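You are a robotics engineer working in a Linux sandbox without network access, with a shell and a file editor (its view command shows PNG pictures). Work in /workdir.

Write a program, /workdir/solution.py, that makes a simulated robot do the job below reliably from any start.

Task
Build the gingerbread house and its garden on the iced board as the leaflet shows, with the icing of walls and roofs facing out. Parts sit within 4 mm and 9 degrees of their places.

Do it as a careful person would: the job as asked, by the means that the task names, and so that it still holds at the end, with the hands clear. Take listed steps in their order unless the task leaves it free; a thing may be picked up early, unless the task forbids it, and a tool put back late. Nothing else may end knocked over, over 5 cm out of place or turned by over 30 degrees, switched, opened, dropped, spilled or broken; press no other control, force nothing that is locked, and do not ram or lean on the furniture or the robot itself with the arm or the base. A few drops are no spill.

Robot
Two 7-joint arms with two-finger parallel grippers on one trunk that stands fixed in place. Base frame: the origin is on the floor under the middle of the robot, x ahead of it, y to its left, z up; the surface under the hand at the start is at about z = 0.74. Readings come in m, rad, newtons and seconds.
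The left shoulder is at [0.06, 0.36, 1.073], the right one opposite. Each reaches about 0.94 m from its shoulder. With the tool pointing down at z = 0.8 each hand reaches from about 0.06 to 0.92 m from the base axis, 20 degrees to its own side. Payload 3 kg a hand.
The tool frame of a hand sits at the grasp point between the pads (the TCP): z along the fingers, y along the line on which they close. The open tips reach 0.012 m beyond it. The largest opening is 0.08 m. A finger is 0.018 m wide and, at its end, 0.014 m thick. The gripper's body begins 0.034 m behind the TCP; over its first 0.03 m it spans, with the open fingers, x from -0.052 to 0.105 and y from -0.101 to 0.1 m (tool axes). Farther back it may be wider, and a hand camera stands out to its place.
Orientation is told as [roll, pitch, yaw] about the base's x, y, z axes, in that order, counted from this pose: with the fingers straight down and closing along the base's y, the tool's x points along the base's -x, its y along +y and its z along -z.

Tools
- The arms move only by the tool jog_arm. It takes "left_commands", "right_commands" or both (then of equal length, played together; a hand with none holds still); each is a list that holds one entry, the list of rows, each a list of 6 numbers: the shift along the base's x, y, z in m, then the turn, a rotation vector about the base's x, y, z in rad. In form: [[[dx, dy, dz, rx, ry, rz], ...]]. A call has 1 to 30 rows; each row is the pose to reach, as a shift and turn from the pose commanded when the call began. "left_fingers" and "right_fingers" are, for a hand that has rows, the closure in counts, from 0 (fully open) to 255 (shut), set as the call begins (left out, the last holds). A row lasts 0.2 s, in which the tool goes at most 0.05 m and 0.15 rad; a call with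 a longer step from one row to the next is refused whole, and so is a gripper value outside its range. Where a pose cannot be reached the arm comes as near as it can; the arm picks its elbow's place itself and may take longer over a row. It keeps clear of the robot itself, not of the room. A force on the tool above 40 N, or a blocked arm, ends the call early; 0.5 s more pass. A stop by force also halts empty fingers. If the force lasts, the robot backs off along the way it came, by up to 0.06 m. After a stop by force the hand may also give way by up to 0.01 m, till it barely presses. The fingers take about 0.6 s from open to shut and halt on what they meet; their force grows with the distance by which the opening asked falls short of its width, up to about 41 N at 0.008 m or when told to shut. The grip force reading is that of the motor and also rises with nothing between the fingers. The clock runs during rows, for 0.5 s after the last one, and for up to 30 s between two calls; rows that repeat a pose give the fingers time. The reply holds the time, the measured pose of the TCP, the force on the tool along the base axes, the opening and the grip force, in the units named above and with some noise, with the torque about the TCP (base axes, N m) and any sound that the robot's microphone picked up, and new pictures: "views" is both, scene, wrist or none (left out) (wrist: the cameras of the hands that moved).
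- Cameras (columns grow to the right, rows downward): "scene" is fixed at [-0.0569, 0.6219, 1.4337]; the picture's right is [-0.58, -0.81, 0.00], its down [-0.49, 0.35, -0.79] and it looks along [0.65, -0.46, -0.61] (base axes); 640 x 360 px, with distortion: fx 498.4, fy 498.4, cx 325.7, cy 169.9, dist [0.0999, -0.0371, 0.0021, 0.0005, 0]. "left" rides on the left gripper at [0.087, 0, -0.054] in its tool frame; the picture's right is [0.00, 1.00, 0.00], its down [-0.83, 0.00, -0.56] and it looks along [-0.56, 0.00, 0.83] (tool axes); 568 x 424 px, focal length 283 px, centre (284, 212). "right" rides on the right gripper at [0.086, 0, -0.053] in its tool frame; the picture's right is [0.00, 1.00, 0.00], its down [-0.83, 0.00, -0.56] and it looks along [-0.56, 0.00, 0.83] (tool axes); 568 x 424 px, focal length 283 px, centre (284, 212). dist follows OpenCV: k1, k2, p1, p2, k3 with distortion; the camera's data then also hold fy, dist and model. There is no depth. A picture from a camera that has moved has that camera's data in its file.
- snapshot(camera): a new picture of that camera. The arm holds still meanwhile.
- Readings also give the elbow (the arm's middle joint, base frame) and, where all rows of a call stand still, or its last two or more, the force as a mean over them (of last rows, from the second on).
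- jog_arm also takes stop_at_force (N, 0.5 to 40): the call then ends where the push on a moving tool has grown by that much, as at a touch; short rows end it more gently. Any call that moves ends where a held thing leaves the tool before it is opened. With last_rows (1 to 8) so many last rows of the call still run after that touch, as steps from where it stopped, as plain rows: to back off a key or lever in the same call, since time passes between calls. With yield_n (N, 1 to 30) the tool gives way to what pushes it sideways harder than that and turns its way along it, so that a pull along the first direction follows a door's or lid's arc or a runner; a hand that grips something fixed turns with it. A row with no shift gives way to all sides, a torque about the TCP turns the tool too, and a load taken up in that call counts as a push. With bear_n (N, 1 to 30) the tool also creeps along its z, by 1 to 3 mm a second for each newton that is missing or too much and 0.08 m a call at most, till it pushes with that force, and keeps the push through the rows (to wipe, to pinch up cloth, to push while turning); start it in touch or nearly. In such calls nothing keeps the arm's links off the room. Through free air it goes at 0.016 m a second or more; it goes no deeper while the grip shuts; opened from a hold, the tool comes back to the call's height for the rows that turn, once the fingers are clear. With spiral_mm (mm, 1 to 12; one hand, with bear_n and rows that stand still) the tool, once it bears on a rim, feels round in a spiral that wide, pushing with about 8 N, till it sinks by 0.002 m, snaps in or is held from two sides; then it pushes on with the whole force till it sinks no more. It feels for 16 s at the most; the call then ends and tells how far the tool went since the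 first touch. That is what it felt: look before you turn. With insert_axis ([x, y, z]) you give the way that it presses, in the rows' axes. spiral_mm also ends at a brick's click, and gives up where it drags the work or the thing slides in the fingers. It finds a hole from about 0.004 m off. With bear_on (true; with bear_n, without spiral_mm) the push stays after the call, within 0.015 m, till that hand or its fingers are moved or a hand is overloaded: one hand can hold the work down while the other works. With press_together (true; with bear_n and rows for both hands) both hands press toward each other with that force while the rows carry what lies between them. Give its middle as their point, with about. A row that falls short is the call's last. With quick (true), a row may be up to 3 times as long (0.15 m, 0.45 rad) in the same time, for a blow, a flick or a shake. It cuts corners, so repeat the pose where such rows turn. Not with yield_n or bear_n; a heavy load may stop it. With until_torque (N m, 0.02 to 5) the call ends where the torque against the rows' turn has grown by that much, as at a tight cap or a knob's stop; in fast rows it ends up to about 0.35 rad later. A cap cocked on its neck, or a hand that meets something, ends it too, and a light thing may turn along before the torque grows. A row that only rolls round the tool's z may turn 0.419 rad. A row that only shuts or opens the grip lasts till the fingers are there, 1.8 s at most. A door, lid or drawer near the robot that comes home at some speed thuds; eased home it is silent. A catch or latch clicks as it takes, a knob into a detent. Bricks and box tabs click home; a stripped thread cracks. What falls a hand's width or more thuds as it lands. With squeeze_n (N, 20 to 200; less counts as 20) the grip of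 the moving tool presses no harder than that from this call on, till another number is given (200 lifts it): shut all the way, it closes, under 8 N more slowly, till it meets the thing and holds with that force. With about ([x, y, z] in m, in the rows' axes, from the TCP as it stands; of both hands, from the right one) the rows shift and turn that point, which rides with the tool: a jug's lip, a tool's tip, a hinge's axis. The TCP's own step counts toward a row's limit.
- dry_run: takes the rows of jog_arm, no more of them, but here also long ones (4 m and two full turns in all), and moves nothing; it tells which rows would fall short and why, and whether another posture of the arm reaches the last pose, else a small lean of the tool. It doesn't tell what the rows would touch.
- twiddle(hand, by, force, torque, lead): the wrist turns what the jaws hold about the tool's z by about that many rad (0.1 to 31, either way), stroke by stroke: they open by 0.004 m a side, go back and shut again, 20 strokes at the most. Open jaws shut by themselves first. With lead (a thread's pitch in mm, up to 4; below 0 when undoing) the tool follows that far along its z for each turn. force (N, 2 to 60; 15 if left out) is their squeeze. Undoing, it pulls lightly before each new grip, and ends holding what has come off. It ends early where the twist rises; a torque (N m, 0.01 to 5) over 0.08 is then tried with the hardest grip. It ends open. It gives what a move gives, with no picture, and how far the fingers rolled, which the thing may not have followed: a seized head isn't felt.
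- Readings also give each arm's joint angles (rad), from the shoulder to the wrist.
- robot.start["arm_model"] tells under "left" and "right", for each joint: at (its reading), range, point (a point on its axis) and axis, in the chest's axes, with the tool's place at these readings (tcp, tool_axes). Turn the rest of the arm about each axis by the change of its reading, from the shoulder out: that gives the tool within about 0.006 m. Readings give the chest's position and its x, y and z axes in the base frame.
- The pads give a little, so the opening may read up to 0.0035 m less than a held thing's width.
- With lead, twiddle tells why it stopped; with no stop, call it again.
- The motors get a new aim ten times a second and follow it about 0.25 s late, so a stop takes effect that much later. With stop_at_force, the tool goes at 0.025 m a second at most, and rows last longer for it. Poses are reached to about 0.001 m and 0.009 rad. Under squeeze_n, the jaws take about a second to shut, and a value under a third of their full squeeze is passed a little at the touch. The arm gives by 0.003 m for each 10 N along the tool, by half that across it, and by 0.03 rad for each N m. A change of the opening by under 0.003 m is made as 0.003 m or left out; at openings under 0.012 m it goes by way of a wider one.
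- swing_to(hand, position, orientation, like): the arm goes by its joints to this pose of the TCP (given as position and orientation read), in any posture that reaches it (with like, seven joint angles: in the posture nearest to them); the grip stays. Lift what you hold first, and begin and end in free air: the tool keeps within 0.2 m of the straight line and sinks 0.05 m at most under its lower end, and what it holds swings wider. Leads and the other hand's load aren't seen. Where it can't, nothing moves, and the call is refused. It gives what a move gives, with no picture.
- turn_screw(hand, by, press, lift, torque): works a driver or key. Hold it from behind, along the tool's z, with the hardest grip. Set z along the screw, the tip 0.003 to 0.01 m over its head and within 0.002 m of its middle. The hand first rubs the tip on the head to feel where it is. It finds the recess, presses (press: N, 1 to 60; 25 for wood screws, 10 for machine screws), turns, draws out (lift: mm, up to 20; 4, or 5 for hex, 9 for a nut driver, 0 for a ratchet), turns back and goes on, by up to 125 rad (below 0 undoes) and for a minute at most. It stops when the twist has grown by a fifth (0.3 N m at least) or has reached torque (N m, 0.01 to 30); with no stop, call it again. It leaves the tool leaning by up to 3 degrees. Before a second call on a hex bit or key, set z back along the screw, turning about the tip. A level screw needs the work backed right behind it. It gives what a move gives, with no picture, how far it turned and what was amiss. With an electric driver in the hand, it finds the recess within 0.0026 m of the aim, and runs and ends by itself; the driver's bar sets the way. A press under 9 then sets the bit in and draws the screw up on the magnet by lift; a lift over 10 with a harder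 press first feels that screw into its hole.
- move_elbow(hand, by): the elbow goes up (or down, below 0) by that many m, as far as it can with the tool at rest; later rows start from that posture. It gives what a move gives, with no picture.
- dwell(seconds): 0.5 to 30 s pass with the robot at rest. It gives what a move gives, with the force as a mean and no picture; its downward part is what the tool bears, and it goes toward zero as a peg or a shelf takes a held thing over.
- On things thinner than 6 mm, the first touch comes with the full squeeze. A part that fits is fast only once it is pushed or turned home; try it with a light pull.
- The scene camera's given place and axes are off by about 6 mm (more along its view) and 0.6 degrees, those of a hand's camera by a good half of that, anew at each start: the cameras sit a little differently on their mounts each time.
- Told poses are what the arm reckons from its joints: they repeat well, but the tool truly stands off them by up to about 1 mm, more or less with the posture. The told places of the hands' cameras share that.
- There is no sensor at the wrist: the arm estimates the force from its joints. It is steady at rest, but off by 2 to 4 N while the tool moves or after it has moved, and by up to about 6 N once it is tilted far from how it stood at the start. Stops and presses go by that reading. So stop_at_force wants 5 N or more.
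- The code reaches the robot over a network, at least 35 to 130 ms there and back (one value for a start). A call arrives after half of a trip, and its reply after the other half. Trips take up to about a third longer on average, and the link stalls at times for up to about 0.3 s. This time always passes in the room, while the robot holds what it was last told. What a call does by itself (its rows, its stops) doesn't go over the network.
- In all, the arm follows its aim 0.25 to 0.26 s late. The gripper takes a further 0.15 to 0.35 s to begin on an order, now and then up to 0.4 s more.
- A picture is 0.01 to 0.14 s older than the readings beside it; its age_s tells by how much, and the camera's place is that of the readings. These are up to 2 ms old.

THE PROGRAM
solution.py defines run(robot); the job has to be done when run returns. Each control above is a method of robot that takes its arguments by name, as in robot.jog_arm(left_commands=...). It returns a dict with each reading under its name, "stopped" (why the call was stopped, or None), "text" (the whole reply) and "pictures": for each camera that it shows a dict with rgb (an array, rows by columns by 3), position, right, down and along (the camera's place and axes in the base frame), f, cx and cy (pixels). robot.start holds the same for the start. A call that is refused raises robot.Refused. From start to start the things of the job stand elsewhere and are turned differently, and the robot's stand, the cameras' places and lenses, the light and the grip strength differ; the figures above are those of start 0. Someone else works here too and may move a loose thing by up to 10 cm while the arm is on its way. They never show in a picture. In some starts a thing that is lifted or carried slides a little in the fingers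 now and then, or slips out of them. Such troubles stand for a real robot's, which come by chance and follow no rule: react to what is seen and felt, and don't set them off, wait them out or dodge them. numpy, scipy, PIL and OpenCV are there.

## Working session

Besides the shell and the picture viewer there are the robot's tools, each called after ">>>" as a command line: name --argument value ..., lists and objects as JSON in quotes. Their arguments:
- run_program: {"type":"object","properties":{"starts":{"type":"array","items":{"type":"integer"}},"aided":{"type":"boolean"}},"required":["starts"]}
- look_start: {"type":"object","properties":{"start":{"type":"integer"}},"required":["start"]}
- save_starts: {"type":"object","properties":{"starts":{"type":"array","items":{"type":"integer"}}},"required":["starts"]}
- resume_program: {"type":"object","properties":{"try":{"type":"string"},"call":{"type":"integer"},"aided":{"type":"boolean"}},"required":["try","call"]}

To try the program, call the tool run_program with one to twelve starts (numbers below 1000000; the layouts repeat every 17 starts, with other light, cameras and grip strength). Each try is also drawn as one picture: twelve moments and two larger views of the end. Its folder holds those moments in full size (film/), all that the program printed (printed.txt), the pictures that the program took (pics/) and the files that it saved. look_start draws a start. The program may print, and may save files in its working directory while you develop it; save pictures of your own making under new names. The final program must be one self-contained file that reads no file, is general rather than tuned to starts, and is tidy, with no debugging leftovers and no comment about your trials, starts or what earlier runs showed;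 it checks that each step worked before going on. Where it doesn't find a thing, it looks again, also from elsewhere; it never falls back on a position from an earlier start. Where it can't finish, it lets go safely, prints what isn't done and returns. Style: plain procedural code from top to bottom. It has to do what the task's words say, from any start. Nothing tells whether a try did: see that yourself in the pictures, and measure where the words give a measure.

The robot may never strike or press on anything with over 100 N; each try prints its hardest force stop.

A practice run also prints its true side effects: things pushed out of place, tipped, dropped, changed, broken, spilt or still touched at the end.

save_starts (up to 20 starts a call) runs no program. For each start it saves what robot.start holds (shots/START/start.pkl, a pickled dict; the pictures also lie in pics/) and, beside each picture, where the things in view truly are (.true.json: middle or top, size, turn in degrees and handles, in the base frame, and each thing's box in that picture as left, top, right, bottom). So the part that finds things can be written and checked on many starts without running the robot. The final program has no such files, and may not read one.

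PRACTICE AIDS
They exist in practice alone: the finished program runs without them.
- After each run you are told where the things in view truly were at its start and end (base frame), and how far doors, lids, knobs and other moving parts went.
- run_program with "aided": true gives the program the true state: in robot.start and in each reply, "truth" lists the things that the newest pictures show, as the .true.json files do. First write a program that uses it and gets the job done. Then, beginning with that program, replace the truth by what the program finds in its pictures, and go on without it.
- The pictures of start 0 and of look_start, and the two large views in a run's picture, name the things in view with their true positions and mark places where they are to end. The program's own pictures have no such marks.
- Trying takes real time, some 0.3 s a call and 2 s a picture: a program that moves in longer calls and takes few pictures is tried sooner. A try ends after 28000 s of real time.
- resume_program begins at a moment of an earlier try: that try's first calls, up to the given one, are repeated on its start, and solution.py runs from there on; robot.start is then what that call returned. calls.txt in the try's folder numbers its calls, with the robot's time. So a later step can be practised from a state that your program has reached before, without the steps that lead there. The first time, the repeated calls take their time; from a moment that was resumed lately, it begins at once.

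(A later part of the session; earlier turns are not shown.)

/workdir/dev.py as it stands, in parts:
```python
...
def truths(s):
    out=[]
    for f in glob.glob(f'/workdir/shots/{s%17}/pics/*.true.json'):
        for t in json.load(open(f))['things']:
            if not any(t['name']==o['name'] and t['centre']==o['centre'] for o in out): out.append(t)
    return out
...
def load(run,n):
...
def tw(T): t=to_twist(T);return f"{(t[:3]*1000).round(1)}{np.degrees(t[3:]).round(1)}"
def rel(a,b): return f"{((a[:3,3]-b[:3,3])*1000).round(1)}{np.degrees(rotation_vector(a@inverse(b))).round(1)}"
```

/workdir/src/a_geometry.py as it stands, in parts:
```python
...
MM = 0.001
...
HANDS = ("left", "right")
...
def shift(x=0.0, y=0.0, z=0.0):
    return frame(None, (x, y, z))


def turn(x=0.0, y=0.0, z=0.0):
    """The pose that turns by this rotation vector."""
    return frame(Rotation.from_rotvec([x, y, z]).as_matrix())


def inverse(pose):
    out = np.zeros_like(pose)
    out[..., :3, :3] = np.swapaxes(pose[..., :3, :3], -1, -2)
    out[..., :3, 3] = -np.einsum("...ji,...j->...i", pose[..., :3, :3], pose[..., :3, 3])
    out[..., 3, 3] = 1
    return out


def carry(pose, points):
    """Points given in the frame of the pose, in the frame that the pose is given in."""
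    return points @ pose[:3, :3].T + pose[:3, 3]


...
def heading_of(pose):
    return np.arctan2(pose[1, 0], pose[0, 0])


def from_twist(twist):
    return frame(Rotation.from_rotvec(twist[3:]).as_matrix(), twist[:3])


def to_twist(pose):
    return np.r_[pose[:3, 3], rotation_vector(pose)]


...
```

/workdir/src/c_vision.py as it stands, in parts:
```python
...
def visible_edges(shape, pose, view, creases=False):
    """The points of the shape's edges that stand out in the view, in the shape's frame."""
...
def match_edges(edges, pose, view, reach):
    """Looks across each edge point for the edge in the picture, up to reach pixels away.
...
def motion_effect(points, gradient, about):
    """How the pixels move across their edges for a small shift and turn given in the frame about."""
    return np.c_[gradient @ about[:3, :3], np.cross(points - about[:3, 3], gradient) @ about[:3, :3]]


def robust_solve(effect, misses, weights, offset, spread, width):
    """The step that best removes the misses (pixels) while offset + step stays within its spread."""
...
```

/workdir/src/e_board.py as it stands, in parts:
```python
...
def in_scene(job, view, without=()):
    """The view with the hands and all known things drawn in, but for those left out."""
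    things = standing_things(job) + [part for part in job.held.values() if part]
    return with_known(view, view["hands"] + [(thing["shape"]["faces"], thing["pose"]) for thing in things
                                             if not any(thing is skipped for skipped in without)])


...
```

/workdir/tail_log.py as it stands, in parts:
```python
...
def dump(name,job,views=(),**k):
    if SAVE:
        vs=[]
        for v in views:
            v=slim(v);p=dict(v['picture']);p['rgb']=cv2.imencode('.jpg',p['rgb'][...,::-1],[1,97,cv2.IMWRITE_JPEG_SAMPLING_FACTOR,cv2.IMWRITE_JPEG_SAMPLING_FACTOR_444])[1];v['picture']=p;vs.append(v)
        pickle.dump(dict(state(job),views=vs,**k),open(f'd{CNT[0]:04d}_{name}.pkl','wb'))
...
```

```bash
cd /workdir && ls runs | tail -8 && ls runs/013_start9 | head -80 && cat runs/013_start9/log.txt | cut -c1-220
```

```text
010_start0
011_start9
012_start0
012_start14
012_start3
012_start7
013_start22
013_start9
calls.txt
d0070_table.pkl
d0084_near.pkl
d0084_plan.pkl
d0089_trouble.pkl
d0118_near.pkl
d0118_plan.pkl
d0123_grip.pkl
d0133_held.pkl
d0137_held.pkl
d0141_held.pkl
d0145_placed.pkl
d0145_plan.pkl
d0150_grip.pkl
d0160_held.pkl
d0164_held.pkl
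d0168_held.pkl
d0171_held.pkl
d0175_held.pkl
d0179_held.pkl
d0182_held.pkl
d0186_placed.pkl
d0186_plan.pkl
d0193_grip.pkl
d0202_held.pkl
d0206_held.pkl
d0209_held.pkl
d0213_placed.pkl
d0213_plan.pkl
d0215_trouble.pkl
d0217_plan.pkl
d0217_trouble.pkl
d0219_trouble.pkl
d0221_plan.pkl
d0221_trouble.pkl
d0223_trouble.pkl
d0225_plan.pkl
d0225_trouble.pkl
d0227_trouble.pkl
d0229_plan.pkl
d0229_trouble.pkl
d0231_trouble.pkl
d0233_plan.pkl
d0233_trouble.pkl
d0237_grip.pkl
d0251_held.pkl
d0255_held.pkl
d0260_held.pkl
d0264_placed.pkl
d0264_plan.pkl
d0270_grip.pkl
d0280_held.pkl
d0284_held.pkl
d0288_held.pkl
d0292_held.pkl
d0297_held.pkl
d0300_held.pkl
d0304_held.pkl
d0309_held.pkl
d0312_held.pkl
d0316_held.pkl
d0321_held.pkl
d0325_placed.pkl
d0325_plan.pkl
d0332_grip.pkl
d0346_held.pkl
d0349_held.pkl
d0354_held.pkl
d0357_held.pkl
d0361_held.pkl
d0365_held.pkl
d0368_held.pkl
d0371_held.pkl
d0376_held.pkl
d0379_held.pkl
d0383_held.pkl
d0387_held.pkl
d0390_held.pkl
d0394_held.pkl
d0398_held.pkl
[70 128s]     search chimney s0.29 [611.9 590.6 740.8][ -4.2   5.4 105.6]
[70 128s]   TABLE 35s missing ['chimney'] 1
[70 128s]     search chimney s0.38 [612.4 594.5 740.7][  0.7  -3.  164.4]
[70 128s]   TABLE 1s missing ['chimney'] 1
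[84 184s]     search chimney s0.34 [613.3 592.7 740.7][ -2.3   3.4 166.7]
[84 184s]     search chimney s0.56 [610.9 594.  740.9][ 2.2  2.4 60.4]
[84 184s]   NEAR [0.61 0.59 0.76] 2s missing [] 0
[84 184s] STEP left wall
[84 184s] PLAN side wall 10s l w6 p[45  0 61] z[-0. -0. -1.] c0.7 g6.4 s0.0 > l w6 p[45  0 61] z[ 0.  0. -1.] c0.7 g8.0 s0.0 GOAL
[86 203s]   watch [760.7 -29.  946.4][  -0.7 -156.   -89.8]
[89 209s] TROUBLE the side wall is not where it was s0.33 n11
[118 260s]   NEAR [0.78 0.44 0.76] 2s missing [] 0
[118 260s] STEP left wall
[118 260s] PLAN side wall 6s l w6 p[45  0 61] z[-0. -0. -1.] c0.7 g6.4 s0.0 > l w6 p[45  0 61] z[ 0.  0. -1.] c0.7 g8.0 s0.0 GOAL
[120 274s]   watch [687.2 -42.  898.6][ 19.1 139.7  97.6]
[123 281s]   grip s0.75 n106 [-0.8 -1.4  1. ][-0.6  1.8  0.1]  TRUE[-0.1  1.5 -0. ] yaw-90.0 tilt0
[127 287s]   opening 0.0063 F [-0.6, -0.4, 1.0]
[133 297s]   held s0.89 n559 0.1s change [ 1.  -0.1 -0.9][ 0.2 -0.6 -0.3] goal [ 1.  -0.4 40.8][ 0.1 -0.6 -0.3]  TRUE[ 0.4 -0.1  1.1] yaw180.0 tilt1
[137 302s]   held s0.97 n501 0.1s change [-0.3 -0.1  0.2][-0.2 -0.2  0.1] goal [ 0.2 -0.1 11.4][-0.2 -0.3  0.3]  TRUE[0.  0.4 0.5] yaw-180.0 tilt0
[141 306s]   held s0.92 n416 0.1s change [ 0.3 -0.1 -0.5][-0.1  0.1  0. ] goal [ 0.7 -0.   0.4][ 0.  -0.  -0.2]  TRUE[0.3 0.5 0.5] yaw180.0 tilt0
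[145 312s]   PLACED side wall [ 0.7  0.3 -0. ][-0.  0. -0.] TRUE[0.3 0.2 1. ] yaw180.0 tilt0
[145 312s] STEP right wall
[145 312s] PLAN side wall 7s l w6 p[-34   0  61] z[-0.   -0.26 -0.97] c0.6 g8.0 s0.0 > l w6 p[-34   0  61] z[ 0.26  0.   -0.97] c0.9 g8.0 s0.0 GOAL
[147 322s]   watch [ 667.5 -180.6  925.6][ 19.1 139.7  97.6]
[150 327s]   grip s0.85 n63 [ 1.  -0.2  1.2][ 0.5 -0.7  0.2]  TRUE[-1.2  0.7 -0.3] yaw-90.0 tilt0
[154 334s]   opening 0.0063 F [-3.0, -1.4, 1.1]
[160 342s]   held s0.95 n414 0.1s change [-0.4  0.1 -1.5][ 0.  -0.2 -0.1] goal [-0.4 -0.2 41.1][ 0.2 -0.2 -0.3]  TRUE[ 0.8 -0.3  0.9] yaw0.0 tilt1
[164 347s]   held s0.97 n457 0.1s change [-0.7 -0.1 -0. ][-0.1  0.   0. ] goal [-0.4 -0.1 11.1][ 0.1 -0.2 -0.3]  TRUE[0.8 0.6 0.9] yaw0.0 tilt1
[168 352s]   held s0.93 n318 0.1s change [3.4 0.  1.4][ 0.  -2.7  0.1] goal [ 3.7 -0.2  3.6][ 0.1 -3.3 -0.2]  TRUE[0.6 0.6 1.4] yaw0.0 tilt4
[171 355s]   held s0.93 n423 0.1s change [0.4 0.5 0.9][ 0.2 -0.7 -0.1] goal [ 3.3  0.5 15.3][-0.  -3.   0.1]  TRUE[ 0.8 -0.1  0.7] yaw0.0 tilt3
[175 359s]   held s0.89 n425 0.1s change [-0.5 -0.6 -0.5][-0.2  0.6 -0. ] goal [-0.1 -0.9 10.1][-0.2  1.   0. ]  TRUE[0.7 0.3 0.9] yaw0.0 tilt0
[179 362s]   held s0.96 n429 0.1s change [0.9 0.3 0.4][ 0.1 -0.6  0.1] goal [ 0.7  0.2 10.9][ 0.  -0.1  0.2]  TRUE[0.6 0.2 0.1] yaw0.0 tilt0
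[182 366s]   held s0.95 n315 0.1s change [-0.8 -0.1 -0.8][-0.   0.4 -0.1] goal [-1.  -0.4  0.2][0.  0.2 0.1]  TRUE[ 1.1 -0.1  0.7] yaw0.0 tilt0
[186 371s]   PLACED side wall [-0.7 -0.4  0. ][-0.   0.   0.1] TRUE[ 0.9 -0.1  1. ] yaw0.0 tilt0
[186 371s] STEP rear gable
[186 371s] PLAN window gable 6s r w6 p[ 1  0 90] z[ 0.14  0.5  -0.86] c1.4 g8.0 s1.1 > r w6 p[ 1  0 90] z[ 0.    0.5  -0.87] c1.6 g8.0 s0.0 REST
[188 382s]   watch [557.2  92.9 945.7][77.1 92.3 12.2]
[193 391s]   grip s0.86 n156 [-0.3  0.4  0.4][ 0.   0.5 -0.2]  TRUE[ 0.1 -0.3  1. ] yaw-90.0 tilt0
[197 398s]   opening 0.0063 F [-0.2, -0.9, 2.2]
[202 403s]   held s0.82 n464 0.1s change [-0.3 -0.7 -0.1][-0.6 -0.  -0.1] goal [-0.5 -0.5 28. ][-0.5 -0.1  0.1]  TRUE[ 0.8 -0.6  0.6] yaw-90.0 tilt0
[206 407s]   held s0.83 n392 0.1s change [-0.4  0.1  0. ][-0.1  0.1 -0.1] goal [-0.2  0.2 11. ][-0.1  0.2  0.1]  TRUE[ 0.3 -0.9  0.5] yaw-90.0 tilt0
[209 411s]   held s0.88 n290 0.1s change [-0.2 -0.  -0.1][-0.1  0.2 -0.1] goal [-0.9 -0.3  0.4][-0.3  0.6 -0.1]  TRUE[ 0.7 -0.6  1.2] yaw-90.0 tilt0
[213 416s]   PLACED window gable [-0.7 -0.2  0. ][-0. -0. -0.] TRUE[-0.1 -0.4  1.5] yaw-90.0 tilt0
[213 416s] STEP rear gable
[213 416s] PLAN window gable 6s l w6 p[ 2  0 84] z[-0.   -0.5  -0.87] c0.2 g8.0 s0.0 > l w6 p[ 2  0 84] z[ 0.    0.5  -0.87] c0.5 g8.0 s0.0 GOAL
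[213 416s]   watch None
[215 429s] TROUBLE the left hand was stopped on its way: out of reach s0.76 n219
[217 429s]   STOP right stopped in row 3 (left hand): the force on the tool passed its limit a F [2.4, -1.6, -0.3] at [0.7736, -0.0865, 0.883]
[217 430s] TROUBLE the right hand was stopped on its way: stopped in row 3 (left hand): the force on the tool passed its limit at 54 N (the readings are from after the stop) (hand on the other arm); the commanded pose is
[217 430s] STEP rear gable
[217 430s] PLAN window gable 5s l w6 p[-17   0  79] z[-0.   -0.26 -0.97] c0.8 g8.0 s0.0 > l w6 p[-17   0  79] z[ 0.    0.26 -0.97] c0.9 g7.5 s0.0 GOAL
[217 430s]   watch None
[219 440s] TROUBLE the left hand was stopped on its way: out of reach s0.76 n219
[221 440s]   STOP right stopped in row 3 (left hand): the force on the tool passed its limit a F [1.5, -1.5, 0.2] at [0.7656, -0.1063, 0.8922]
[221 441s] TROUBLE the right hand was stopped on its way: stopped in row 3 (left hand): the force on the tool passed its limit at 55 N (the readings are from after the stop) (hand on the other arm); the commanded pose is
[221 441s] STEP rear gable
[221 441s] PLAN window gable 6s l w6 p[-7  0 79] z[-0.   -0.26 -0.97] c0.4 g8.0 s0.0 > l w6 p[-7  0 79] z[ 0.    0.26 -0.97] c1.1 g8.0 s0.0 GOAL
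[221 441s]   watch None
[223 441s]   STOP right stopped in row 3 (left hand): the force on the tool passed its limit a F [1.2, 0.2, -0.7] at [0.7508, -0.1268, 0.8966]
[223 450s] TROUBLE the right hand was stopped on its way: stopped in row 3 (left hand): the force on the tool passed its limit at 53 N (the readings are from after the stop) (hand on the other arm); the commanded pose is
[225 450s]   STOP right stopped in row 3 (right hand): the force on the tool passed its limit  F [0.4, -0.6, 0.4] at [0.7366, -0.1447, 0.907]
[225 451s] TROUBLE the right hand was stopped on its way: stopped in row 3 (right hand): the force on the tool passed its limit at 55 N (the readings are from after the stop) (hand on the other arm); the commanded pose i
[225 451s] STEP rear gable
[225 451s] PLAN window gable 6s l w6 p[21  0 87] z[-0.   -0.5  -0.87] c1.0 g8.0 s0.0 > l w6 p[21  0 87] z[ 0.    0.5  -0.87] c1.2 g8.0 s0.0 GOAL
[225 451s]   watch None
[227 451s]   STOP right stopped in row 3 (right hand): the force on the tool passed its limit  F [0.9, -1.1, 0.0] at [0.7229, -0.1659, 0.9146]
[227 460s] TROUBLE the right hand was stopped on its way: stopped in row 3 (right hand): the force on the tool passed its limit at 53 N (the readings are from after the stop) (hand on the other arm); the commanded pose i
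[229 460s]   STOP right stopped in row 3 (left hand): the force on the tool passed its limit a F [0.8, -2.5, 1.0] at [0.7068, -0.1868, 0.9232]
[229 462s] TROUBLE the right hand was stopped on its way: stopped in row 3 (left hand): the force on the tool passed its limit at 56 N (the readings are from after the stop) (hand on the other arm); the commanded pose is
[229 462s] STEP rear gable
[229 462s] PLAN window gable 5s l w6 p[10  0 84] z[ 0.08 -0.26 -0.96] c0.8 g8.0 s0.6 > l w6 p[10  0 84] z[ 0.    0.26 -0.97] c1.4 g8.0 s0.0 GOAL
[229 462s]   watch None
[231 473s] TROUBLE the right hand was stopped on its way: out of reach s0.76 n219
[233 479s] TROUBLE the left hand was stopped on its way: out of reach s0.76 n219
[233 479s] STEP rear gable
[233 479s] PLAN window gable 5s l w6 p[-55   0  50] z[-0.   -0.26 -0.97] c1.4 g8.0 s0.0 > l w6 p[-55   0  50] z[ 0.    0.26 -0.97] c1.6 g7.7 s0.0 GOAL
[233 479s]   watch None
[237 494s]   grip s0.89 n69 [-1.2 -1.   0.8][-0.8 -0.1 -0.2]  TRUE[ 1.2 -0.2  0.9] yaw-90.0 tilt0
[241 501s]   opening 0.0061 F [-0.3, -0.2, 1.7]
[249 519s]   watch [ 624.8 -113.1  976.9][ -82.  -117.   -99.1]
[251 521s]   held s0.97 n299 0.1s change [-0.1 -0.1 -0.7][-0.2  0.3 -0.2] goal [-0.1 -0.1 85.2][-0.1  0.4 -0.3]  TRUE[-0.1  0.6  1.3] yaw90.0 tilt1
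[255 525s]   held s0.76 n259 0.1s change [-0.  -0.3 -0.2][-0.7 -0.2 -0.3] goal [-0.2 -0.1 69.2][-0.8 -0.1 -0.2]  TRUE[-0.6 -0.   1.5] yaw90.0 tilt1
[260 536s]   held s0.96 n142 0.1s change [-0.2  0.6  0.3][0.7 0.1 0.4] goal [-0.4  1.3  1.3][0.6 0.4 0.5]  TRUE[ 0.3 -0.1  0.4] yaw90.0 tilt0
[264 541s]   PLACED window gable [-0.3  0.6 -0. ][-0.   0.   0.7] TRUE[ 0.3 -0.1  1.5] yaw90.0 tilt0
[264 541s] STEP front gable
[264 541s] PLAN door gable 7s l w6 p[-1  0 84] z[-0.    0.26 -0.97] c0.4 g8.0 s0.0 > l w6 p[-1  0 84] z[ 0.    0.26 -0.97] c0.4 g8.0 s0.0 GOAL
[266 552s]   watch [516.8  -2.3 949.4][ 98.7 106.9 101.3]
[270 557s]   grip s0.47 n91 [ 0.4 -2.   0.4][-0.1  0.  -0.8]  TRUE[-0.9  2.1  1.1] yaw-90.0 tilt0
[274 564s]   opening 0.0061 F [0.7, 0.0, 1.2]
[280 574s]   held s0.79 n434 0.1s change [-2.7  3.1 -1.2][ 0.2  1.6 -1.4] goal [-2.4  3.1 85.5][ 0.3  1.5 -1.1]  TRUE[ 1.5 -0.4  1.1] yaw-90.0 tilt0
[284 578s]   held s0.77 n292 0.1s change [ 1.1 -0.1 -0.9][-0.7 -0.6  0.6] goal [ 1.  -0.3 68.1][-0.9 -0.4  0.4]  TRUE[ 0.4 -1.2  2.7] yaw-89.0 tilt1
[288 581s]   held s0.77 n314 0.1s change [-1.2 -1.2 -0.5][-0.3  0.6 -0.5] goal [-1.3 -1.4 68.5][-0.3  0.7 -0.6]  TRUE[ 0.9 -0.4  3.1] yaw-89.0 tilt1
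[292 585s]   held s0.77 n302 0.1s change [0.8 0.8 0.5][ 0.1 -0.5  0.4] goal [ 1.  -0.1 69.9][ 0.  -0.3  0.3]  TRUE[ 0.3 -0.5  2.6] yaw-89.0 tilt2
[294 586s]   STOP left stopped in row 24 (left hand): the force on the tool changed by as muc F [-0.9, 0.4, 1.0] at [0.7179, 0.1973, 0.8779]
[297 594s]   held s0.74 n205 0.2s change [ 0.8 -0.8  0.3][-0.7 -0.6  0.3] goal [ 1.4 -0.1 32.5][-0.8 -0.3  0.7]  TRUE[-0.  -1.3  2.3] yaw-89.0 tilt1
[300 598s]   held s0.75 n320 0.1s change [ 0.8  1.2 -0.1][ 0.4 -0.3  0.3] goal [ 2.   0.7 73.4][-0.1 -1.1  0.5]  TRUE[-0.  -1.4  2.2] yaw-89.0 tilt1
[304 602s]   held s0.75 n295 0.1s change [ 0.2  0.4 -0.1][ 0.3 -0.2  0.1] goal [ 0.3  0.1 69.1][ 0.4 -0.3 -0.3]  TRUE[ 0.  -2.3  2.5] yaw-90.0 tilt0
[306 603s]   STOP left stopped in row 23 (left hand): the force on the tool changed by as muc F [-0.4, 0.6, 0.1] at [0.7168, 0.1949, 0.8775]
[309 611s]   held s0.76 n207 0.1s change [-0.  -0.   0.4][-0.2 -0.2  0.2] goal [ 0.3 -0.5 31.2][ 0.3 -0.4 -0.1]  TRUE[-0.9 -1.8  2.4] yaw-90.0 tilt0
[312 615s]   held s0.75 n312 0.2s change [-0.3 -0.5 -0.1][-0.2  0.4 -0.3] goal [-1.5 -0.9 73. ][-0.5  0.2  0.1]  TRUE[ 0.4 -2.2  2.6] yaw-90.0 tilt1
[316 619s]   held s0.76 n293 0.1s change [ 0.3  0.  -0.5][-0.  -0.2  0. ] goal [ 0.6  0.1 68.7][-0.5  0.1  0.2]  TRUE[-0.6 -2.2  3. ] yaw-90.0 tilt1
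[321 630s]   held s0.77 n221 0.1s change [0.  0.2 0.9][ 0.2 -0.1  0.1] goal [0.6 1.1 1.9][0.2 0.2 0.3]  TRUE[ 0.4 -2.5  1.7] yaw-90.0 tilt0
[325 635s]   REVIEW side wall [-0.2 -0.8  0. ][ 0.  -0.   0.7] s0.00
[325 635s]   PLACED door gable [0.4 0.  0. ][-0.   0.   0.1] TRUE[-0.3 -0.7  1.5] yaw-90.0 tilt0
[325 635s] STEP door
[325 635s] PLAN door 4s l w6 p[-7  0 45] z[ 0.02 -0.71 -0.71] c1.1 g8.0 s0.0 > l w6 p[-7  0 45] z[ 0.58  0.4  -0.71] c2.3 g2.0 s0.0 GOAL
[326 635s]   watch None
[332 657s]   grip s0.83 n124 [-0.4 -0.8 -0. ][-0.7 -0.  -1.2]  TRUE[0.9 0.2 1.2] yaw-90.0 tilt0
[336 664s]   opening 0.0059 F [-2.2, -1.5, 1.7]
[344 684s]   watch [ 601.2 -142.8  913.1][ -63.7 -121.2  -93.1]
[346 687s]   held s0.88 n114 0.1s change [ 0.2 -0.3  1.9][-0.1  0.2 -0.2] goal [-3.5  0.3 43.2][-0.3  0.2  0.2]  TRUE[-0.4  0.8 -0. ] yaw35.0 tilt1
[349 691s]   held s0.57 n150 0.1s change [0.6 1.  0.1][ 0.7 -0.9 -0.3] goal [ 0.1  1.3 11.5][ 0.4 -0.7 -0.5]  TRUE[-0.7  0.1 -0.2] yaw35.0 tilt1
[351 692s]   STOP left stopped in row 6 (left hand): the force on the tool changed by as much F [-1.3, -0.2, 2.1] at [0.6862, 0.1997, 0.8047]
[354 696s]   held s0.67 n159 0.1s change [ 0.1  0.1 -1.3][ 0.4 -0.8 -0.4] goal [-0.2 -0.   7.5][ 0.6 -0.9 -0.4]  TRUE[-0.3 -0.5  1.7] yaw35.0 tilt1
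[357 699s]   held s0.63 n162 0.1s change [0.1 0.3 0.9][ 0.   0.1 -0.4] goal [-0.   0.4 14.5][ 0.4 -0.3 -0.8]  TRUE[-0.7 -0.   0.7] yaw35.0 tilt2
[361 703s]   held s0.61 n170 0.1s change [0.4 0.4 0.2][ 0.8 -0.5 -0.1] goal [ 0.3  1.1 11.2][ 0.6 -0.3 -0.1]  TRUE[-1.  -0.7  0. ] yaw36.0 tilt3
[362 703s]   STOP left stopped in row 6 (left hand): the force on the tool changed by as much F [0.4, -0.9, -0.4] at [0.6866, 0.2002, 0.8047]
[365 707s]   held s0.59 n87 0.2s change [-1.5 -0.9 -3.9][-3.8  5.1 -0.1] goal [-1.4 -0.5  4.6][-3.2  4.7 -0.3]  TRUE[-0.9 -0.3  4.3] yaw36.0 tilt3
[368 710s]   held s0.66 n168 0.1s change [0.5 0.4 3.9][ 2.8 -3.9  0.1] goal [-0.3 -0.4 14.3][-0.1  0.4 -0.1]  TRUE[-0.6 -0.4 -0.1] yaw36.0 tilt2
[371 713s]   held s0.61 n100 0.1s change [ 1.2  0.9 -0.4][ 0.3  0.4 -0.8] goal [-0.   2.1 10.4][ 0.1  0.7 -0.8]  TRUE[-1.  -0.8  0.8] yaw36.0 tilt2
[373 714s]   STOP left stopped in row 6 (left hand): the force on the tool changed by as much F [0.4, -0.2, 0.6] at [0.6851, 0.1991, 0.8047]
[376 719s]   held s0.64 n101 0.1s change [-0.2  0.4 -0.8][ 0.1  0.  -0.1] goal [-0.5  0.5  7.3][ 0.1 -0.2 -0. ]  TRUE[-1.3 -1.2  1.8] yaw37.0 tilt2
[379 722s]   held s0.65 n109 0.1s change [-0.4 -0.   0.5][-0.4  1.2 -0.1] goal [-1.7  2.2 14.7][ 0.2  1.2 -0.2]  TRUE[-1.5 -1.9  0.5] yaw37.0 tilt1
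[383 725s]   held s0.58 n109 0.1s change [-1.8 -1.  -0.4][0.3 0.1 0. ] goal [-1.2 -0.9 10.6][ 0.4  0.2 -0.2]  TRUE[ 0.3 -0.8  1.5] yaw37.0 tilt1
[384 725s]   STOP left stopped in row 6 (left hand): the force on the tool changed by as much F [0.3, -0.7, 2.6] at [0.6881, 0.199, 0.8049]
[387 730s]   held s0.79 n108 0.1s change [ 0.3  0.4 -0. ][ 0.6 -0.6  0.1] goal [ 1.2 -0.2  7.8][ 1.  -0.4 -0.2]  TRUE[ 0.2 -0.3  1.4] yaw37.0 tilt1
[390 732s]   held s0.63 n132 0.1s change [1.7 1.7 0.3][ 2.4 -3.   0.1] goal [ 2.7  1.4 15.5][ 3.4 -3.5  0.4]  TRUE[-0.4 -1.1  1.2] yaw38.0 tilt1
[394 736s]   held s0.56 n138 0.1s change [0.4 0.2 0.8][ 0.   0.2 -0.2] goal [ 1.   0.6 11.8][ 0.  -0.2 -0.1]  TRUE[-0.8 -1.4  0.4] yaw37.0 tilt5
[395 736s]   STOP left stopped in row 6 (left hand): the force on the tool changed by as much F [0.4, -0.7, 2.4] at [0.6877, 0.2007, 0.8043]
[398 741s]   held s0.63 n142 0.2s change [-3.2 -3.  -4.8][-2.8  3.   0.1] goal [-2.7 -2.   2.8][-2.7  2.8  0.1]  TRUE[2.  0.4 5.8] yaw37.0 tilt5
[401 744s]   held s0.52 n171 0.2s change [3.5 2.4 4.3][ 2.2 -3.5 -0.3] goal [ 0.2  0.  13.9][-0.7 -0.2 -0.3]  TRUE[-0.9 -1.   1.3] yaw37.0 tilt6
[404 747s]   held s0.57 n140 0.1s change [0.7 1.7 0.4][ 2.  -1.   0.1] goal [-0.1  1.1 11.1][ 1.3 -1.2 -0.1]  TRUE[-1.3 -1.5  0.2] yaw37.0 tilt6
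[406 748s]   STOP left stopped in row 7 (left hand): the force on the tool changed by as much F [-0.5, -1.0, -0.3] at [0.6866, 0.1998, 0.8043]
[409 752s]   held s0.47 n115 0.2s change [-1.1 -1.5  3.2][-2.9  3.4 -0.3] goal [-2.2 -1.4 10.2][-2.8  3.7 -0.3]  TRUE[-0.8 -1.2 -1.5] yaw37.0 tilt8
[412 755s]   held s0.67 n138 0.1s change [-0.3  0.4 -2.9][ 1.4 -1.4  0.5] goal [-1.1 -3.  15.1][-2.   1.9  0.1]  TRUE[-0.4 -1.4  0.3] yaw37.0 tilt8
[416 759s]   held s0.55 n122 0.1s change [0.9 0.8 0.5][ 0.8 -1.   0. ] goal [ 0.1  1.6 11.5][ 0.6 -1.1 -0.1]  TRUE[-0.6 -2.2 -0.2] yaw37.0 tilt5
[418 760s]   STOP left stopped in row 6 (left hand): the force on the tool changed by as much F [-0.1, -0.6, 0.8] at [0.6863, 0.2007, 0.8043]
[421 764s]   held s0.67 n130 0.2s change [-2.3 -1.6  2.6][-3.2  4.3  0.1] goal [-3.2 -0.8 10.5][-3.5  4.3  0. ]  TRUE[ 0.  -1.1 -1.7] yaw37.0 tilt7
[424 767s]   held s0.65 n136 0.1s change [ 1.6  0.4 -3.3][ 2.2 -3.  -0.2] goal [-1.5  1.2 14.1][-0.9  1.5 -0.2]  TRUE[-0.8 -1.3  0.3] yaw37.0 tilt7
[428 771s]   held s0.65 n139 0.1s change [ 0.6  1.  -2.7][ 1.7 -2.2  0.2] goal [ 1.4 -0.6  8.5][ 1.9 -1.9  0.1]  TRUE[-0.6 -1.5  2.9] yaw37.0 tilt5
[432 774s]   held s0.64 n138 0.1s change [1.7 0.9 2.4][ 1.2 -1.4 -0.5] goal [ 2.9 -0.5 13.4][ 1.4 -1.2 -0.5]  TRUE[-1.3 -1.8  0.9] yaw37.0 tilt8
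[436 778s]   held s0.59 n134 0.1s change [-1.6 -1.  -2.4][-1.   1.4  0.2] goal [-0.6 -2.2  8.6][-0.7  1.3  0.1]  TRUE[-0.6 -0.8  3.7] yaw37.0 tilt9
[438 779s]   STOP left stopped in row 8 (left hand): the force on the tool changed by as much F [0.9, 0.1, 0.7] at [0.6895, 0.1992, 0.8068]
[441 784s]   held s0.57 n133 0.1s change [0.4 0.1 1.5][-0.2 -0.6 -0.2] goal [ 2.  -1.1  8.6][ 0.2 -0.6 -0.1]  TRUE[-0.6 -1.6  1.6] yaw37.0 tilt7
[444 786s]   held s0.59 n135 0.1s change [-0.1 -0.   0.8][-0.3  1.2 -0.2] goal [ 0.9 -0.9 16.6][-0.3  0.9 -0.3]  TRUE[-1.  -1.   0.7] yaw37.0 tilt8
[444 786s] TROUBLE the door does not go in s0.59 n138
[444 786s] STEP door
[444 786s] PLAN door 0s l w6 p[-7 -1 44] z[ 0.63  0.   -0.77] c0.0 > l w6 p[-7 -1 44] z[ 0.52  0.36 -0.77] c2.9 g0.4 s0.0 GOAL
[448 790s]   held s0.57 n136 0.2s change [-0.8 -1.   0.7][-1.6  1.3  0.1] goal [-1.  -0.7 28.7][-1.3  1.6 -0.1]  TRUE[-0.4 -0.5  0.7] yaw37.0 tilt7
[452 794s]   held s0.66 n133 0.1s change [-0.  -0.  -3.1][ 0.4 -1.3  0.3] goal [-0.7 -0.2  7.5][ 0.5 -0.9  0.2]  TRUE[ 0.1 -0.4  3.8] yaw37.0 tilt5
[456 798s]   held s0.59 n134 0.2s change [ 0.7 -0.1  3.2][-0.7  0.4 -0.2] goal [ 0.1  0.3 13.7][-0.6  0.5 -0.5]  TRUE[-1.  -1.3  0.5] yaw37.0 tilt6
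[460 801s]   held s0.74 n171 0.1s change [-2.8 -1.9 -2.5][-2.5  3.4  0.4] goal [-3.1 -1.8  8.4][-2.4  3.7  0.4]  TRUE[1.1 0.2 3.2] yaw37.0 tilt5
[464 806s]   held s0.85 n130 0.1s change [-0.5 -0.   0.7][-0.2  0.5  0.2] goal [-0.7  0.1  1.3][-0.1  0.5  0.2]  TRUE[0.7 0.1 1.8] yaw37.0 tilt1
[468 811s]   PLACED door [ 0.  -1.1  0. ][-0.  0.  1.] TRUE[0.2 0.3 1.1] yaw36.0 tilt0
[468 811s] END left wall [ 0.6 -0.6 -0. ][-0.   0.   0.6]
[468 811s] END right wall [-0.7 -0.4  0. ][-0.   0.   0.1]
[468 811s] END rear gable [-0.2  0.6 -0. ][-0.   0.   0.7]
[468 811s] END front gable [ 0.4 -0.   0. ][-0.   0.   0.1]
[468 811s] END door [ 0.  -1.1  0. ][-0.  0.  1.]
[468 811s] END left roof [-120.6  222.2 -122.7][42.3 18.7 45.5]
[468 811s] END right roof [-173.6 -225.5 -122.6][-43.4 -14.6  35.6]
[468 811s] END ridge [ -49.7  245.3 -103. ][ -0.    0.1 -90. ]
[468 811s] END chimney [-147.9  394.3 -131. ][ -0.    0.  -29.4]
[468 811s] END tall fir foot [ 20.1 276.6  -7.9][-0.   0.  -0.9]
[468 811s] END short fir foot [  20.1 -276.5   -9.9][-0.   0.   0.5]
[468 811s] END tall fir tip [ 95.  276.6 -15.7][-0.1 -0.  89. ]
[468 811s] END short fir tip [  95.8 -276.7  -17.9][ -0.    0.1 -88.9]
[468 811s] END left red gumdrop [ -10.3 -390.7  -14. ][-0.  0. -0.]
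[468 811s] END right red gumdrop [ -10.1 -330.7  -14. ][-0.  0. -0.]
[468 811s] END left yellow gumdrop [-68.2  36.6 -14. ][-0.  0.  0.]
[468 811s] END right yellow gumdrop [-68.   96.6 -13.9][-0.  0.  0.]
[468 811s] END left fence [  80.6 -312.8  -10.1][-0.   0.   0.1]
[468 811s] END right fence [  81.2 -126.8   -9.9][-0.   0.   0.1]
```

View /workdir/start0/pics/000_scene.png

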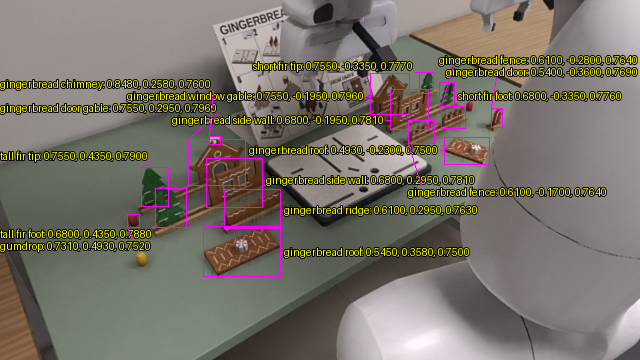

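```bash
cd /workdir && export OMP_NUM_THREADS=1 OPENBLAS_NUM_THREADS=1 && cat > t20.py <<'E'
from dev import *
import sys
run,s=sys.argv[1],int(sys.argv[2])
T=truths(s)
print([ (t['name'],t['centre'],t['yaw']) for t in T if 'board' in t['name']])
job,vs,d=load(run,int(sys.argv[3]))
print('board',tw(job.board['pose']),'mounts',{h:tw(job.mount[h]) for h in HANDS})
for p in job.parts:
    if p['pose'] is None: continue
    c=carry(p['pose'],p['shape']['corners']);c=(c.min(0)+c.max(0))/2
    tt=[t for t in T if p['kind'].split()[-1] in t['name']]
    if tt:
        t=min(tt,key=lambda t:np.linalg.norm(c-t['centre']));print(p['kind'],t['centre'],t['foot_top_z'],((np.array(t['centre'])-c)*1000).round(1))
E
python t20.py 013_start9 9 84; ls runs/013_start22 | head -8;  python t20.py 013_start22 5 $(ls runs/013_start22 | grep plan | head -1 | cut -c2-5)
```

```text
[]
board [719.9 199.7 761. ][ 0.  -0.  -0.2] mounts {'left': '[ 1.3  2.9 -3.3][ 0.2 -0.1  0.1]', 'right': '[ 0.7 -1.1  2.7][-0.2  0.2 -0.4]'}
side wall [0.78, 0.445, 0.781] [0.744, 0.818] [0.3 0.5 1. ]
side wall [0.78, -0.045, 0.781] [0.744, 0.818] [-0.7  0.2  1. ]
window gable [0.855, -0.045, 0.796] [0.744, 0.847] [0.2 0.  1.5]
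door gable [0.855, 0.445, 0.796] [0.744, 0.847] [-0.5  0.2  1.5]
door [0.64, -0.21, 0.769] [0.744, 0.793] [ 0.5 -0.4  1.1]
roof [0.616, 0.45, 0.75] [0.74, 0.76] [-0.3 -0.6  1. ]
roof [0.605, -0.059, 0.75] [0.74, 0.76] [-0.1 -0.2  1. ]
ridge [0.71, 0.445, 0.763] [0.744, 0.782] [-0.1  0.2  1. ]
tall fir foot [0.78, 0.585, 0.788] [0.744, 0.831] [-0.3  0.8 -0.7]
short fir foot [0.78, -0.185, 0.776] [0.744, 0.809] [ 0.4 -0.1  0.5]
tall fir tip [0.855, 0.585, 0.79] [0.744, 0.836] [-0.2  0.8 -1.5]
short fir tip [0.855, -0.185, 0.777] [0.744, 0.81] [-0.4  0.2  1. ]
red gumdrop [0.632, 0.671, 0.752] [0.74, 0.765] [-19.7 831.8   0.8]
red gumdrop [0.632, 0.671, 0.752] [0.74, 0.765] [-0.4  0.7  0.8]
yellow gumdrop [0.632, 0.671, 0.752] [0.74, 0.765] [ 72.2 404.4   0.8]
yellow gumdrop [0.632, 0.671, 0.752] [0.74, 0.765] [-253.5  981.9    0.8]
fence [0.71, -0.02, 0.764] [0.744, 0.784] [-0.8 -0.1  1. ]
fence [0.71, -0.13, 0.764] [0.744, 0.784] [ 0.3 -0.4  1. ]
calls.txt
d0068_plan.pkl
d0068_table.pkl
d0073_grip.pkl
d0083_held.pkl
d0087_held.pkl
d0090_held.pkl
d0094_placed.pkl
[]
board [619.3   0.9 761.3][-0.  -0.1  0.3] mounts {'left': '[ 0.7  0.2 -0.2][-0.4  0.3 -0.1]', 'right': '[0.7 3.8 1.3][-0.1  0.  -0.1]'}
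side wall [0.68, 0.245, 0.781] [0.744, 0.818] [-0.8 -1.6  0.7]
side wall [0.68, -0.245, 0.781] [0.744, 0.818] [-0.7 -0.3  0.7]
window gable [0.755, -0.245, 0.796] [0.744, 0.847] [-0.5 -0.8  1.2]
door gable [0.755, 0.245, 0.796] [0.744, 0.847] [-1.2 -2.3  1.2]
door [0.54, -0.41, 0.769] [0.744, 0.793] [-0.2 -0.5  0.8]
roof [0.492, 0.261, 0.75] [0.74, 0.76] [-1.4 -1.   0.7]
roof [0.481, -0.249, 0.75] [0.74, 0.76] [-1.6 -0.3  0.7]
ridge [0.61, 0.245, 0.763] [0.744, 0.782] [-0.7 -1.2  0.7]
chimney [0.835, 0.345, 0.76] [0.74, 0.78] [-0.  -1.7  0.8]
tall fir foot [0.68, 0.385, 0.788] [0.744, 0.831] [-0.1 -1.3  1.2]
short fir foot [0.68, -0.385, 0.776] [0.744, 0.809] [-1.3 -0.6  0.2]
tall fir tip [0.755, 0.385, 0.79] [0.744, 0.836] [-0.  -1.5  0.7]
short fir tip [0.755, -0.385, 0.777] [0.744, 0.81] [-0.6 -1.4  0.7]
red gumdrop [0.439, 0.41, 0.752] [0.74, 0.765] [-127.6  756.4    0.5]
red gumdrop [0.439, 0.41, 0.752] [0.74, 0.765] [ 0.4 -1.   0.5]
yellow gumdrop [0.439, 0.41, 0.752] [0.74, 0.765] [-39.5 801.3   0.5]
yellow gumdrop [0.439, 0.41, 0.752] [0.74, 0.765] [-40.9   5.7   0.5]
fence [0.61, -0.22, 0.764] [0.744, 0.784] [-1.4 -1.3  0.7]
fence [0.61, -0.33, 0.764] [0.744, 0.784] [-2.1 -0.4  0.1]
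```

```bash
cd /workdir && export OMP_NUM_THREADS=1 OPENBLAS_NUM_THREADS=1 && cat > t21.py <<'E'
from dev import *
import sys
def exact(job,T):
    job.board['pose']=shift(*(job.board['pose'][:2,3]*200).round()/200,0.762)
    for p in job.parts:
        if p['pose'] is None: continue
        if p['shape']['plate'] and p['pose'][2,3]<0.75:
            p['pose']=shift(*(p['pose'][:2,3]*200).round()/200,0.744)@turn(z=round(heading_of(p['pose'])/(np.pi/2))*np.pi/2);p['ok']=1
def campose(job,v,things,cam):
    v=dict(v,camera=cam);
    for reach in (5,4,3,2,2,2):
        rows=[]
        for t in things:
            if 'w' not in t or reach in(5,3): t['w']=in_scene(job,v,[t])
            w=dict(t['w'],camera=v['camera'])
            e=visible_edges(t['shape'],t['pose'],w)
            pts,g,m,wt,st=match_edges(e,t['pose'],w,reach)
            rows.append((-motion_effect(pts,g,v['camera']),m,wt*(e['telling'] if len(wt) else 1)))
        E,m,wt=[np.concatenate(c) for c in zip(*rows)]
        st=robust_solve(E,m,wt,to_twist(inverse(cam)@v['camera']),np.repeat([10*MM,0.02],3),max(reach/3,.7));v['camera']=v['camera']@from_twist(st)
    tr=wt/(1+(m/.7)**2)**2;C=np.linalg.inv(E.T@(E*tr[:,None])+1e-3*np.eye(6))
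    for t in things: t.pop('w')
    return v['camera'],np.sqrt(np.diag(C)),[int(((np.abs(r[1])<1)&(r[2]>.2)).sum()) for r in rows]
if __name__=='__main__':
  out=[]
  for run,s,ns in (('013_start9',9,[70,84]),('013_start22',5,['0068_table'])):
    job0,_,_=load(run,84 if s==9 else '0068_plan')
    for n in ns:
        job,vs,d=load(run,n);job.parts=job0.parts;job.fixtures=job0.fixtures;job.board=job0.board;exact(job,None)
        things=[job.board]+[p for p in job.parts if p.get('ok')]
        for v in vs:
            cam,sd,cnt=campose(job,v,things,v['told']@job.mount[v['hand']])
            print(v['hand'][0],(v['told'][:3,3]*1000).round(),'told->true',tw(inverse(v['told'])@cam),'base',rel(cam,v['told']@job.mount[v['hand']]),'sd',(sd[:3]*1000).round(2),cnt[0],sum(cnt[1:]))
            out.append((s,v['hand'],v['told'],cam,sd))
  pickle.dump(out,open('t21.pkl','wb'))
E
python t21.py
```

```text
l [ 478.  528. 1009.] told->true [ 0.8  1.4 -4.5][-0.  0. -0.] base [-1.9 -0.6 -0.3][-0.1 -0.2  0.2] sd [0.61 0.56 0.37] 454 778
l [ 609.  560. 1084.] told->true [ 0.7 -0.6 -4.5][-0.2  0.  -0. ] base [-3.3  1.8  0.9][-0.2 -0.4  0.1] sd [1.55 1.78 1.13] 31 427
l [702. 328. 988.] told->true [ 1.5  2.7 -3.6][ 0.2 -0.1 -0. ] base [-0.3 -0.2  0.1][-0.1 -0.1  0.1] sd [0.48 0.59 0.24] 77 732
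l [ 870.  514. 1054.] told->true [-0.8  1.6 -4.4][-0.1  0.1  0.1] base [ 2.4 -0.1  1.2][0.2 0.3 0.1] sd [0.35 0.34 0.37] 201 734
l [720. 787. 995.] told->true [-0.6  0.3 -4.7][-0.1  0.1 -0. ] base [-2.6  2.2 -1. ][-0.3 -0.1  0.2] sd [0.51 0.58 0.61] 157 873
r [ 476. -131. 1016.] told->true [ 1.  -0.7  2. ][-0.2  0.2 -0.6] base [-0.2  0.3  0.8][-0.1 -0.   0.1] sd [0.5  0.49 0.35] 453 954
r [ 611. -161. 1090.] told->true [0.5 0.5 2.6][ 0.   0.3 -0.5] base [ 1.1 -1.2  0.2][0.2 0.1 0.1] sd [0.53 0.43 0.42] 456 884
r [ 717.   14. 1049.] told->true [ 0.4 -1.7  2.9][-0.3  0.3 -0.4] base [-0.4  0.3 -0.5][-0.1 -0.1  0. ] sd [0.67 1.12 0.34] 0 613
r [ 799.  -81. 1044.] told->true [2.9 0.  3.7][ 0.  -0.3 -0.6] base [ 2.6 -0.5 -0.2][-0.   0.6  0.2] sd [0.52 0.74 0.34] 0 590
r [ 721. -391. 1002.] told->true [ 0.8 -0.5  1.9][-0.1  0.3 -0.5] base [ 0.3 -0.3  0.9][-0.  -0.   0.1] sd [0.4  0.53 0.32] 230 620
l [ 525.  205. 1032.] told->true [ 1.4  1.3 -4.7][-0.1  0.  -0. ] base [-2.1  0.   0.2][ 0.  -0.3  0.2] sd [0.24 0.38 0.13] 1091 990
l [ 661.  204. 1032.] told->true [ 0.8  0.8 -4.7][-0. -0. -0.] base [-2.1  1.   1.2][-0.1 -0.2  0.1] sd [0.36 0.35 0.13] 1072 193
r [558.  48. 963.] told->true [ 0.3 -0.4  1.8][-0.1  0.2 -0.6] base [ 0.2 -0.4  1. ][-0.1 -0.   0.1] sd [0.21 0.25 0.1 ] 1095 679
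r [545. 245. 983.] told->true [ 0.6 -0.5  2. ][-0.2  0.3 -0.6] base [-0.2 -0.5  0.7][-0.1 -0.1  0.2] sd [0.23 0.25 0.12] 1086 570
l [565. 764. 917.] told->true [ 0.3  0.9 -4.3][-0.1  0.  -0.1] base [-1.5  1.7 -0.9][-0.3  0.   0.2] sd [0.39 0.48 0.4 ] 284 852
l [589. 594. 996.] told->true [ 1.   2.1 -4.3][ 0.2 -0.1 -0. ] base [-0.9  0.3  0.9][-0.1  0.   0.2] sd [19.55  8.64 12.09] 0 62
l [440. 546. 917.] told->true [ 2.1  1.5 -3.9][ 0.  -0.2 -0.1] base [-1.5  0.3 -0.7][-0.2 -0.2  0.1] sd [1.19 1.01 0.6 ] 21 398
l [613. 454. 953.] told->true [-0.9  2.6 -3.8][-0.   0.2  0.1] base [ 2.3 -0.6  0.2][0.2 0.2 0.2] sd [0.51 0.89 0.69] 0 289
l [ 376.  330. 1012.] told->true [ 1.1  0.4 -0.9][-0.5  0.1  0.1] base [-0.2  0.1  0.8][-0.   0.  -0.3] sd [0.79 0.68 0.37] 289 860
l [ 509.  361. 1087.] told->true [ 0.6 -0.  -1.3][-0.5  0.2  0.1] base [-0.3  0.   1. ][-0.1 -0.1 -0.2] sd [1.29 1.33 0.95] 56 514
l [603. 130. 992.] told->true [ 1.5  0.7 -2. ][-0.2  0.1  0.1] base [-0.5 -0.6  1.9][-0.2  0.2 -0.2] sd [0.49 0.6  0.25] 74 704
l [ 768.  318. 1058.] told->true [ 0.6 -0.6 -1. ][-0.3  0.3  0.2] base [-0.2 -0.8  0.8][-0.1  0.1 -0.3] sd [0.47 0.72 0.46] 26 704
l [ 619.  589. 1001.] told->true [ 0.6 -0.3 -0.1][-0.5  0.2  0.1] base [-0.4  0.1 -0.3][-0.1 -0.1 -0.1] sd [0.45 0.61 0.6 ] 253 708
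r [ 374. -332. 1012.] told->true [0.7 2.9 0.8][-0.2 -0.1  0.2] base [-0.9 -0.6 -0.2][ 0.2 -0.1 -0.2] sd [0.57 0.68 0.37] 263 943
r [ 508. -363. 1089.] told->true [0.9 2.1 0.4][-0.3 -0.1  0.1] base [-1.5 -0.9  0.8][ 0.1 -0.3 -0.2] sd [1.04 1.42 0.87] 6 543
r [ 598. -126.  993.] told->true [0.1 2.5 0.9][-0.2  0.   0.3] base [-1.4  0.3 -0.2][ 0.  -0.3 -0.2] sd [0.43 0.56 0.22] 73 688
r [ 765. -312. 1059.] told->true [1.5 3.  0.3][-0.2 -0.3  0.1] base [0.3 1.1 1. ][-0.2  0.2 -0.2] sd [0.54 0.68 0.41] 30 744
r [ 618. -591.  998.] told->true [0.9 2.6 0.9][-0.3 -0.1  0.2] base [-1.2 -0.6 -0.4][ 0.1  0.  -0.4] sd [0.37 0.51 0.31] 371 618
l [ 426.   -2. 1032.] told->true [ 0.8  0.2 -1.6][-0.4  0.1  0.1] base [-0.8  0.1  1.1][-0.  -0.  -0.3] sd [0.24 0.4  0.14] 1101 944
l [ 560.   -1. 1031.] told->true [0.9 5.1 0.3][0.4 0.2 0.4] base [ 0.3 -4.9 -0.4][ 0.8  0.1 -0.4] sd [0.52 0.37 0.14] 1039 24
r [ 458. -160.  963.] told->true [-0.9  4.6  1.7][-0.1  0.1  0.2] base [ 1.1 -1.3 -0.6][ 0.2  0.1 -0.1] sd [0.23 0.31 0.13] 910 752
r [461.  74. 984.] told->true [0.5 2.7 0.4][-0.2 -0.1  0.1] base [-1.5 -0.2  0.4][ 0.  -0.2 -0.2] sd [0.2  0.26 0.12] 982 680
```

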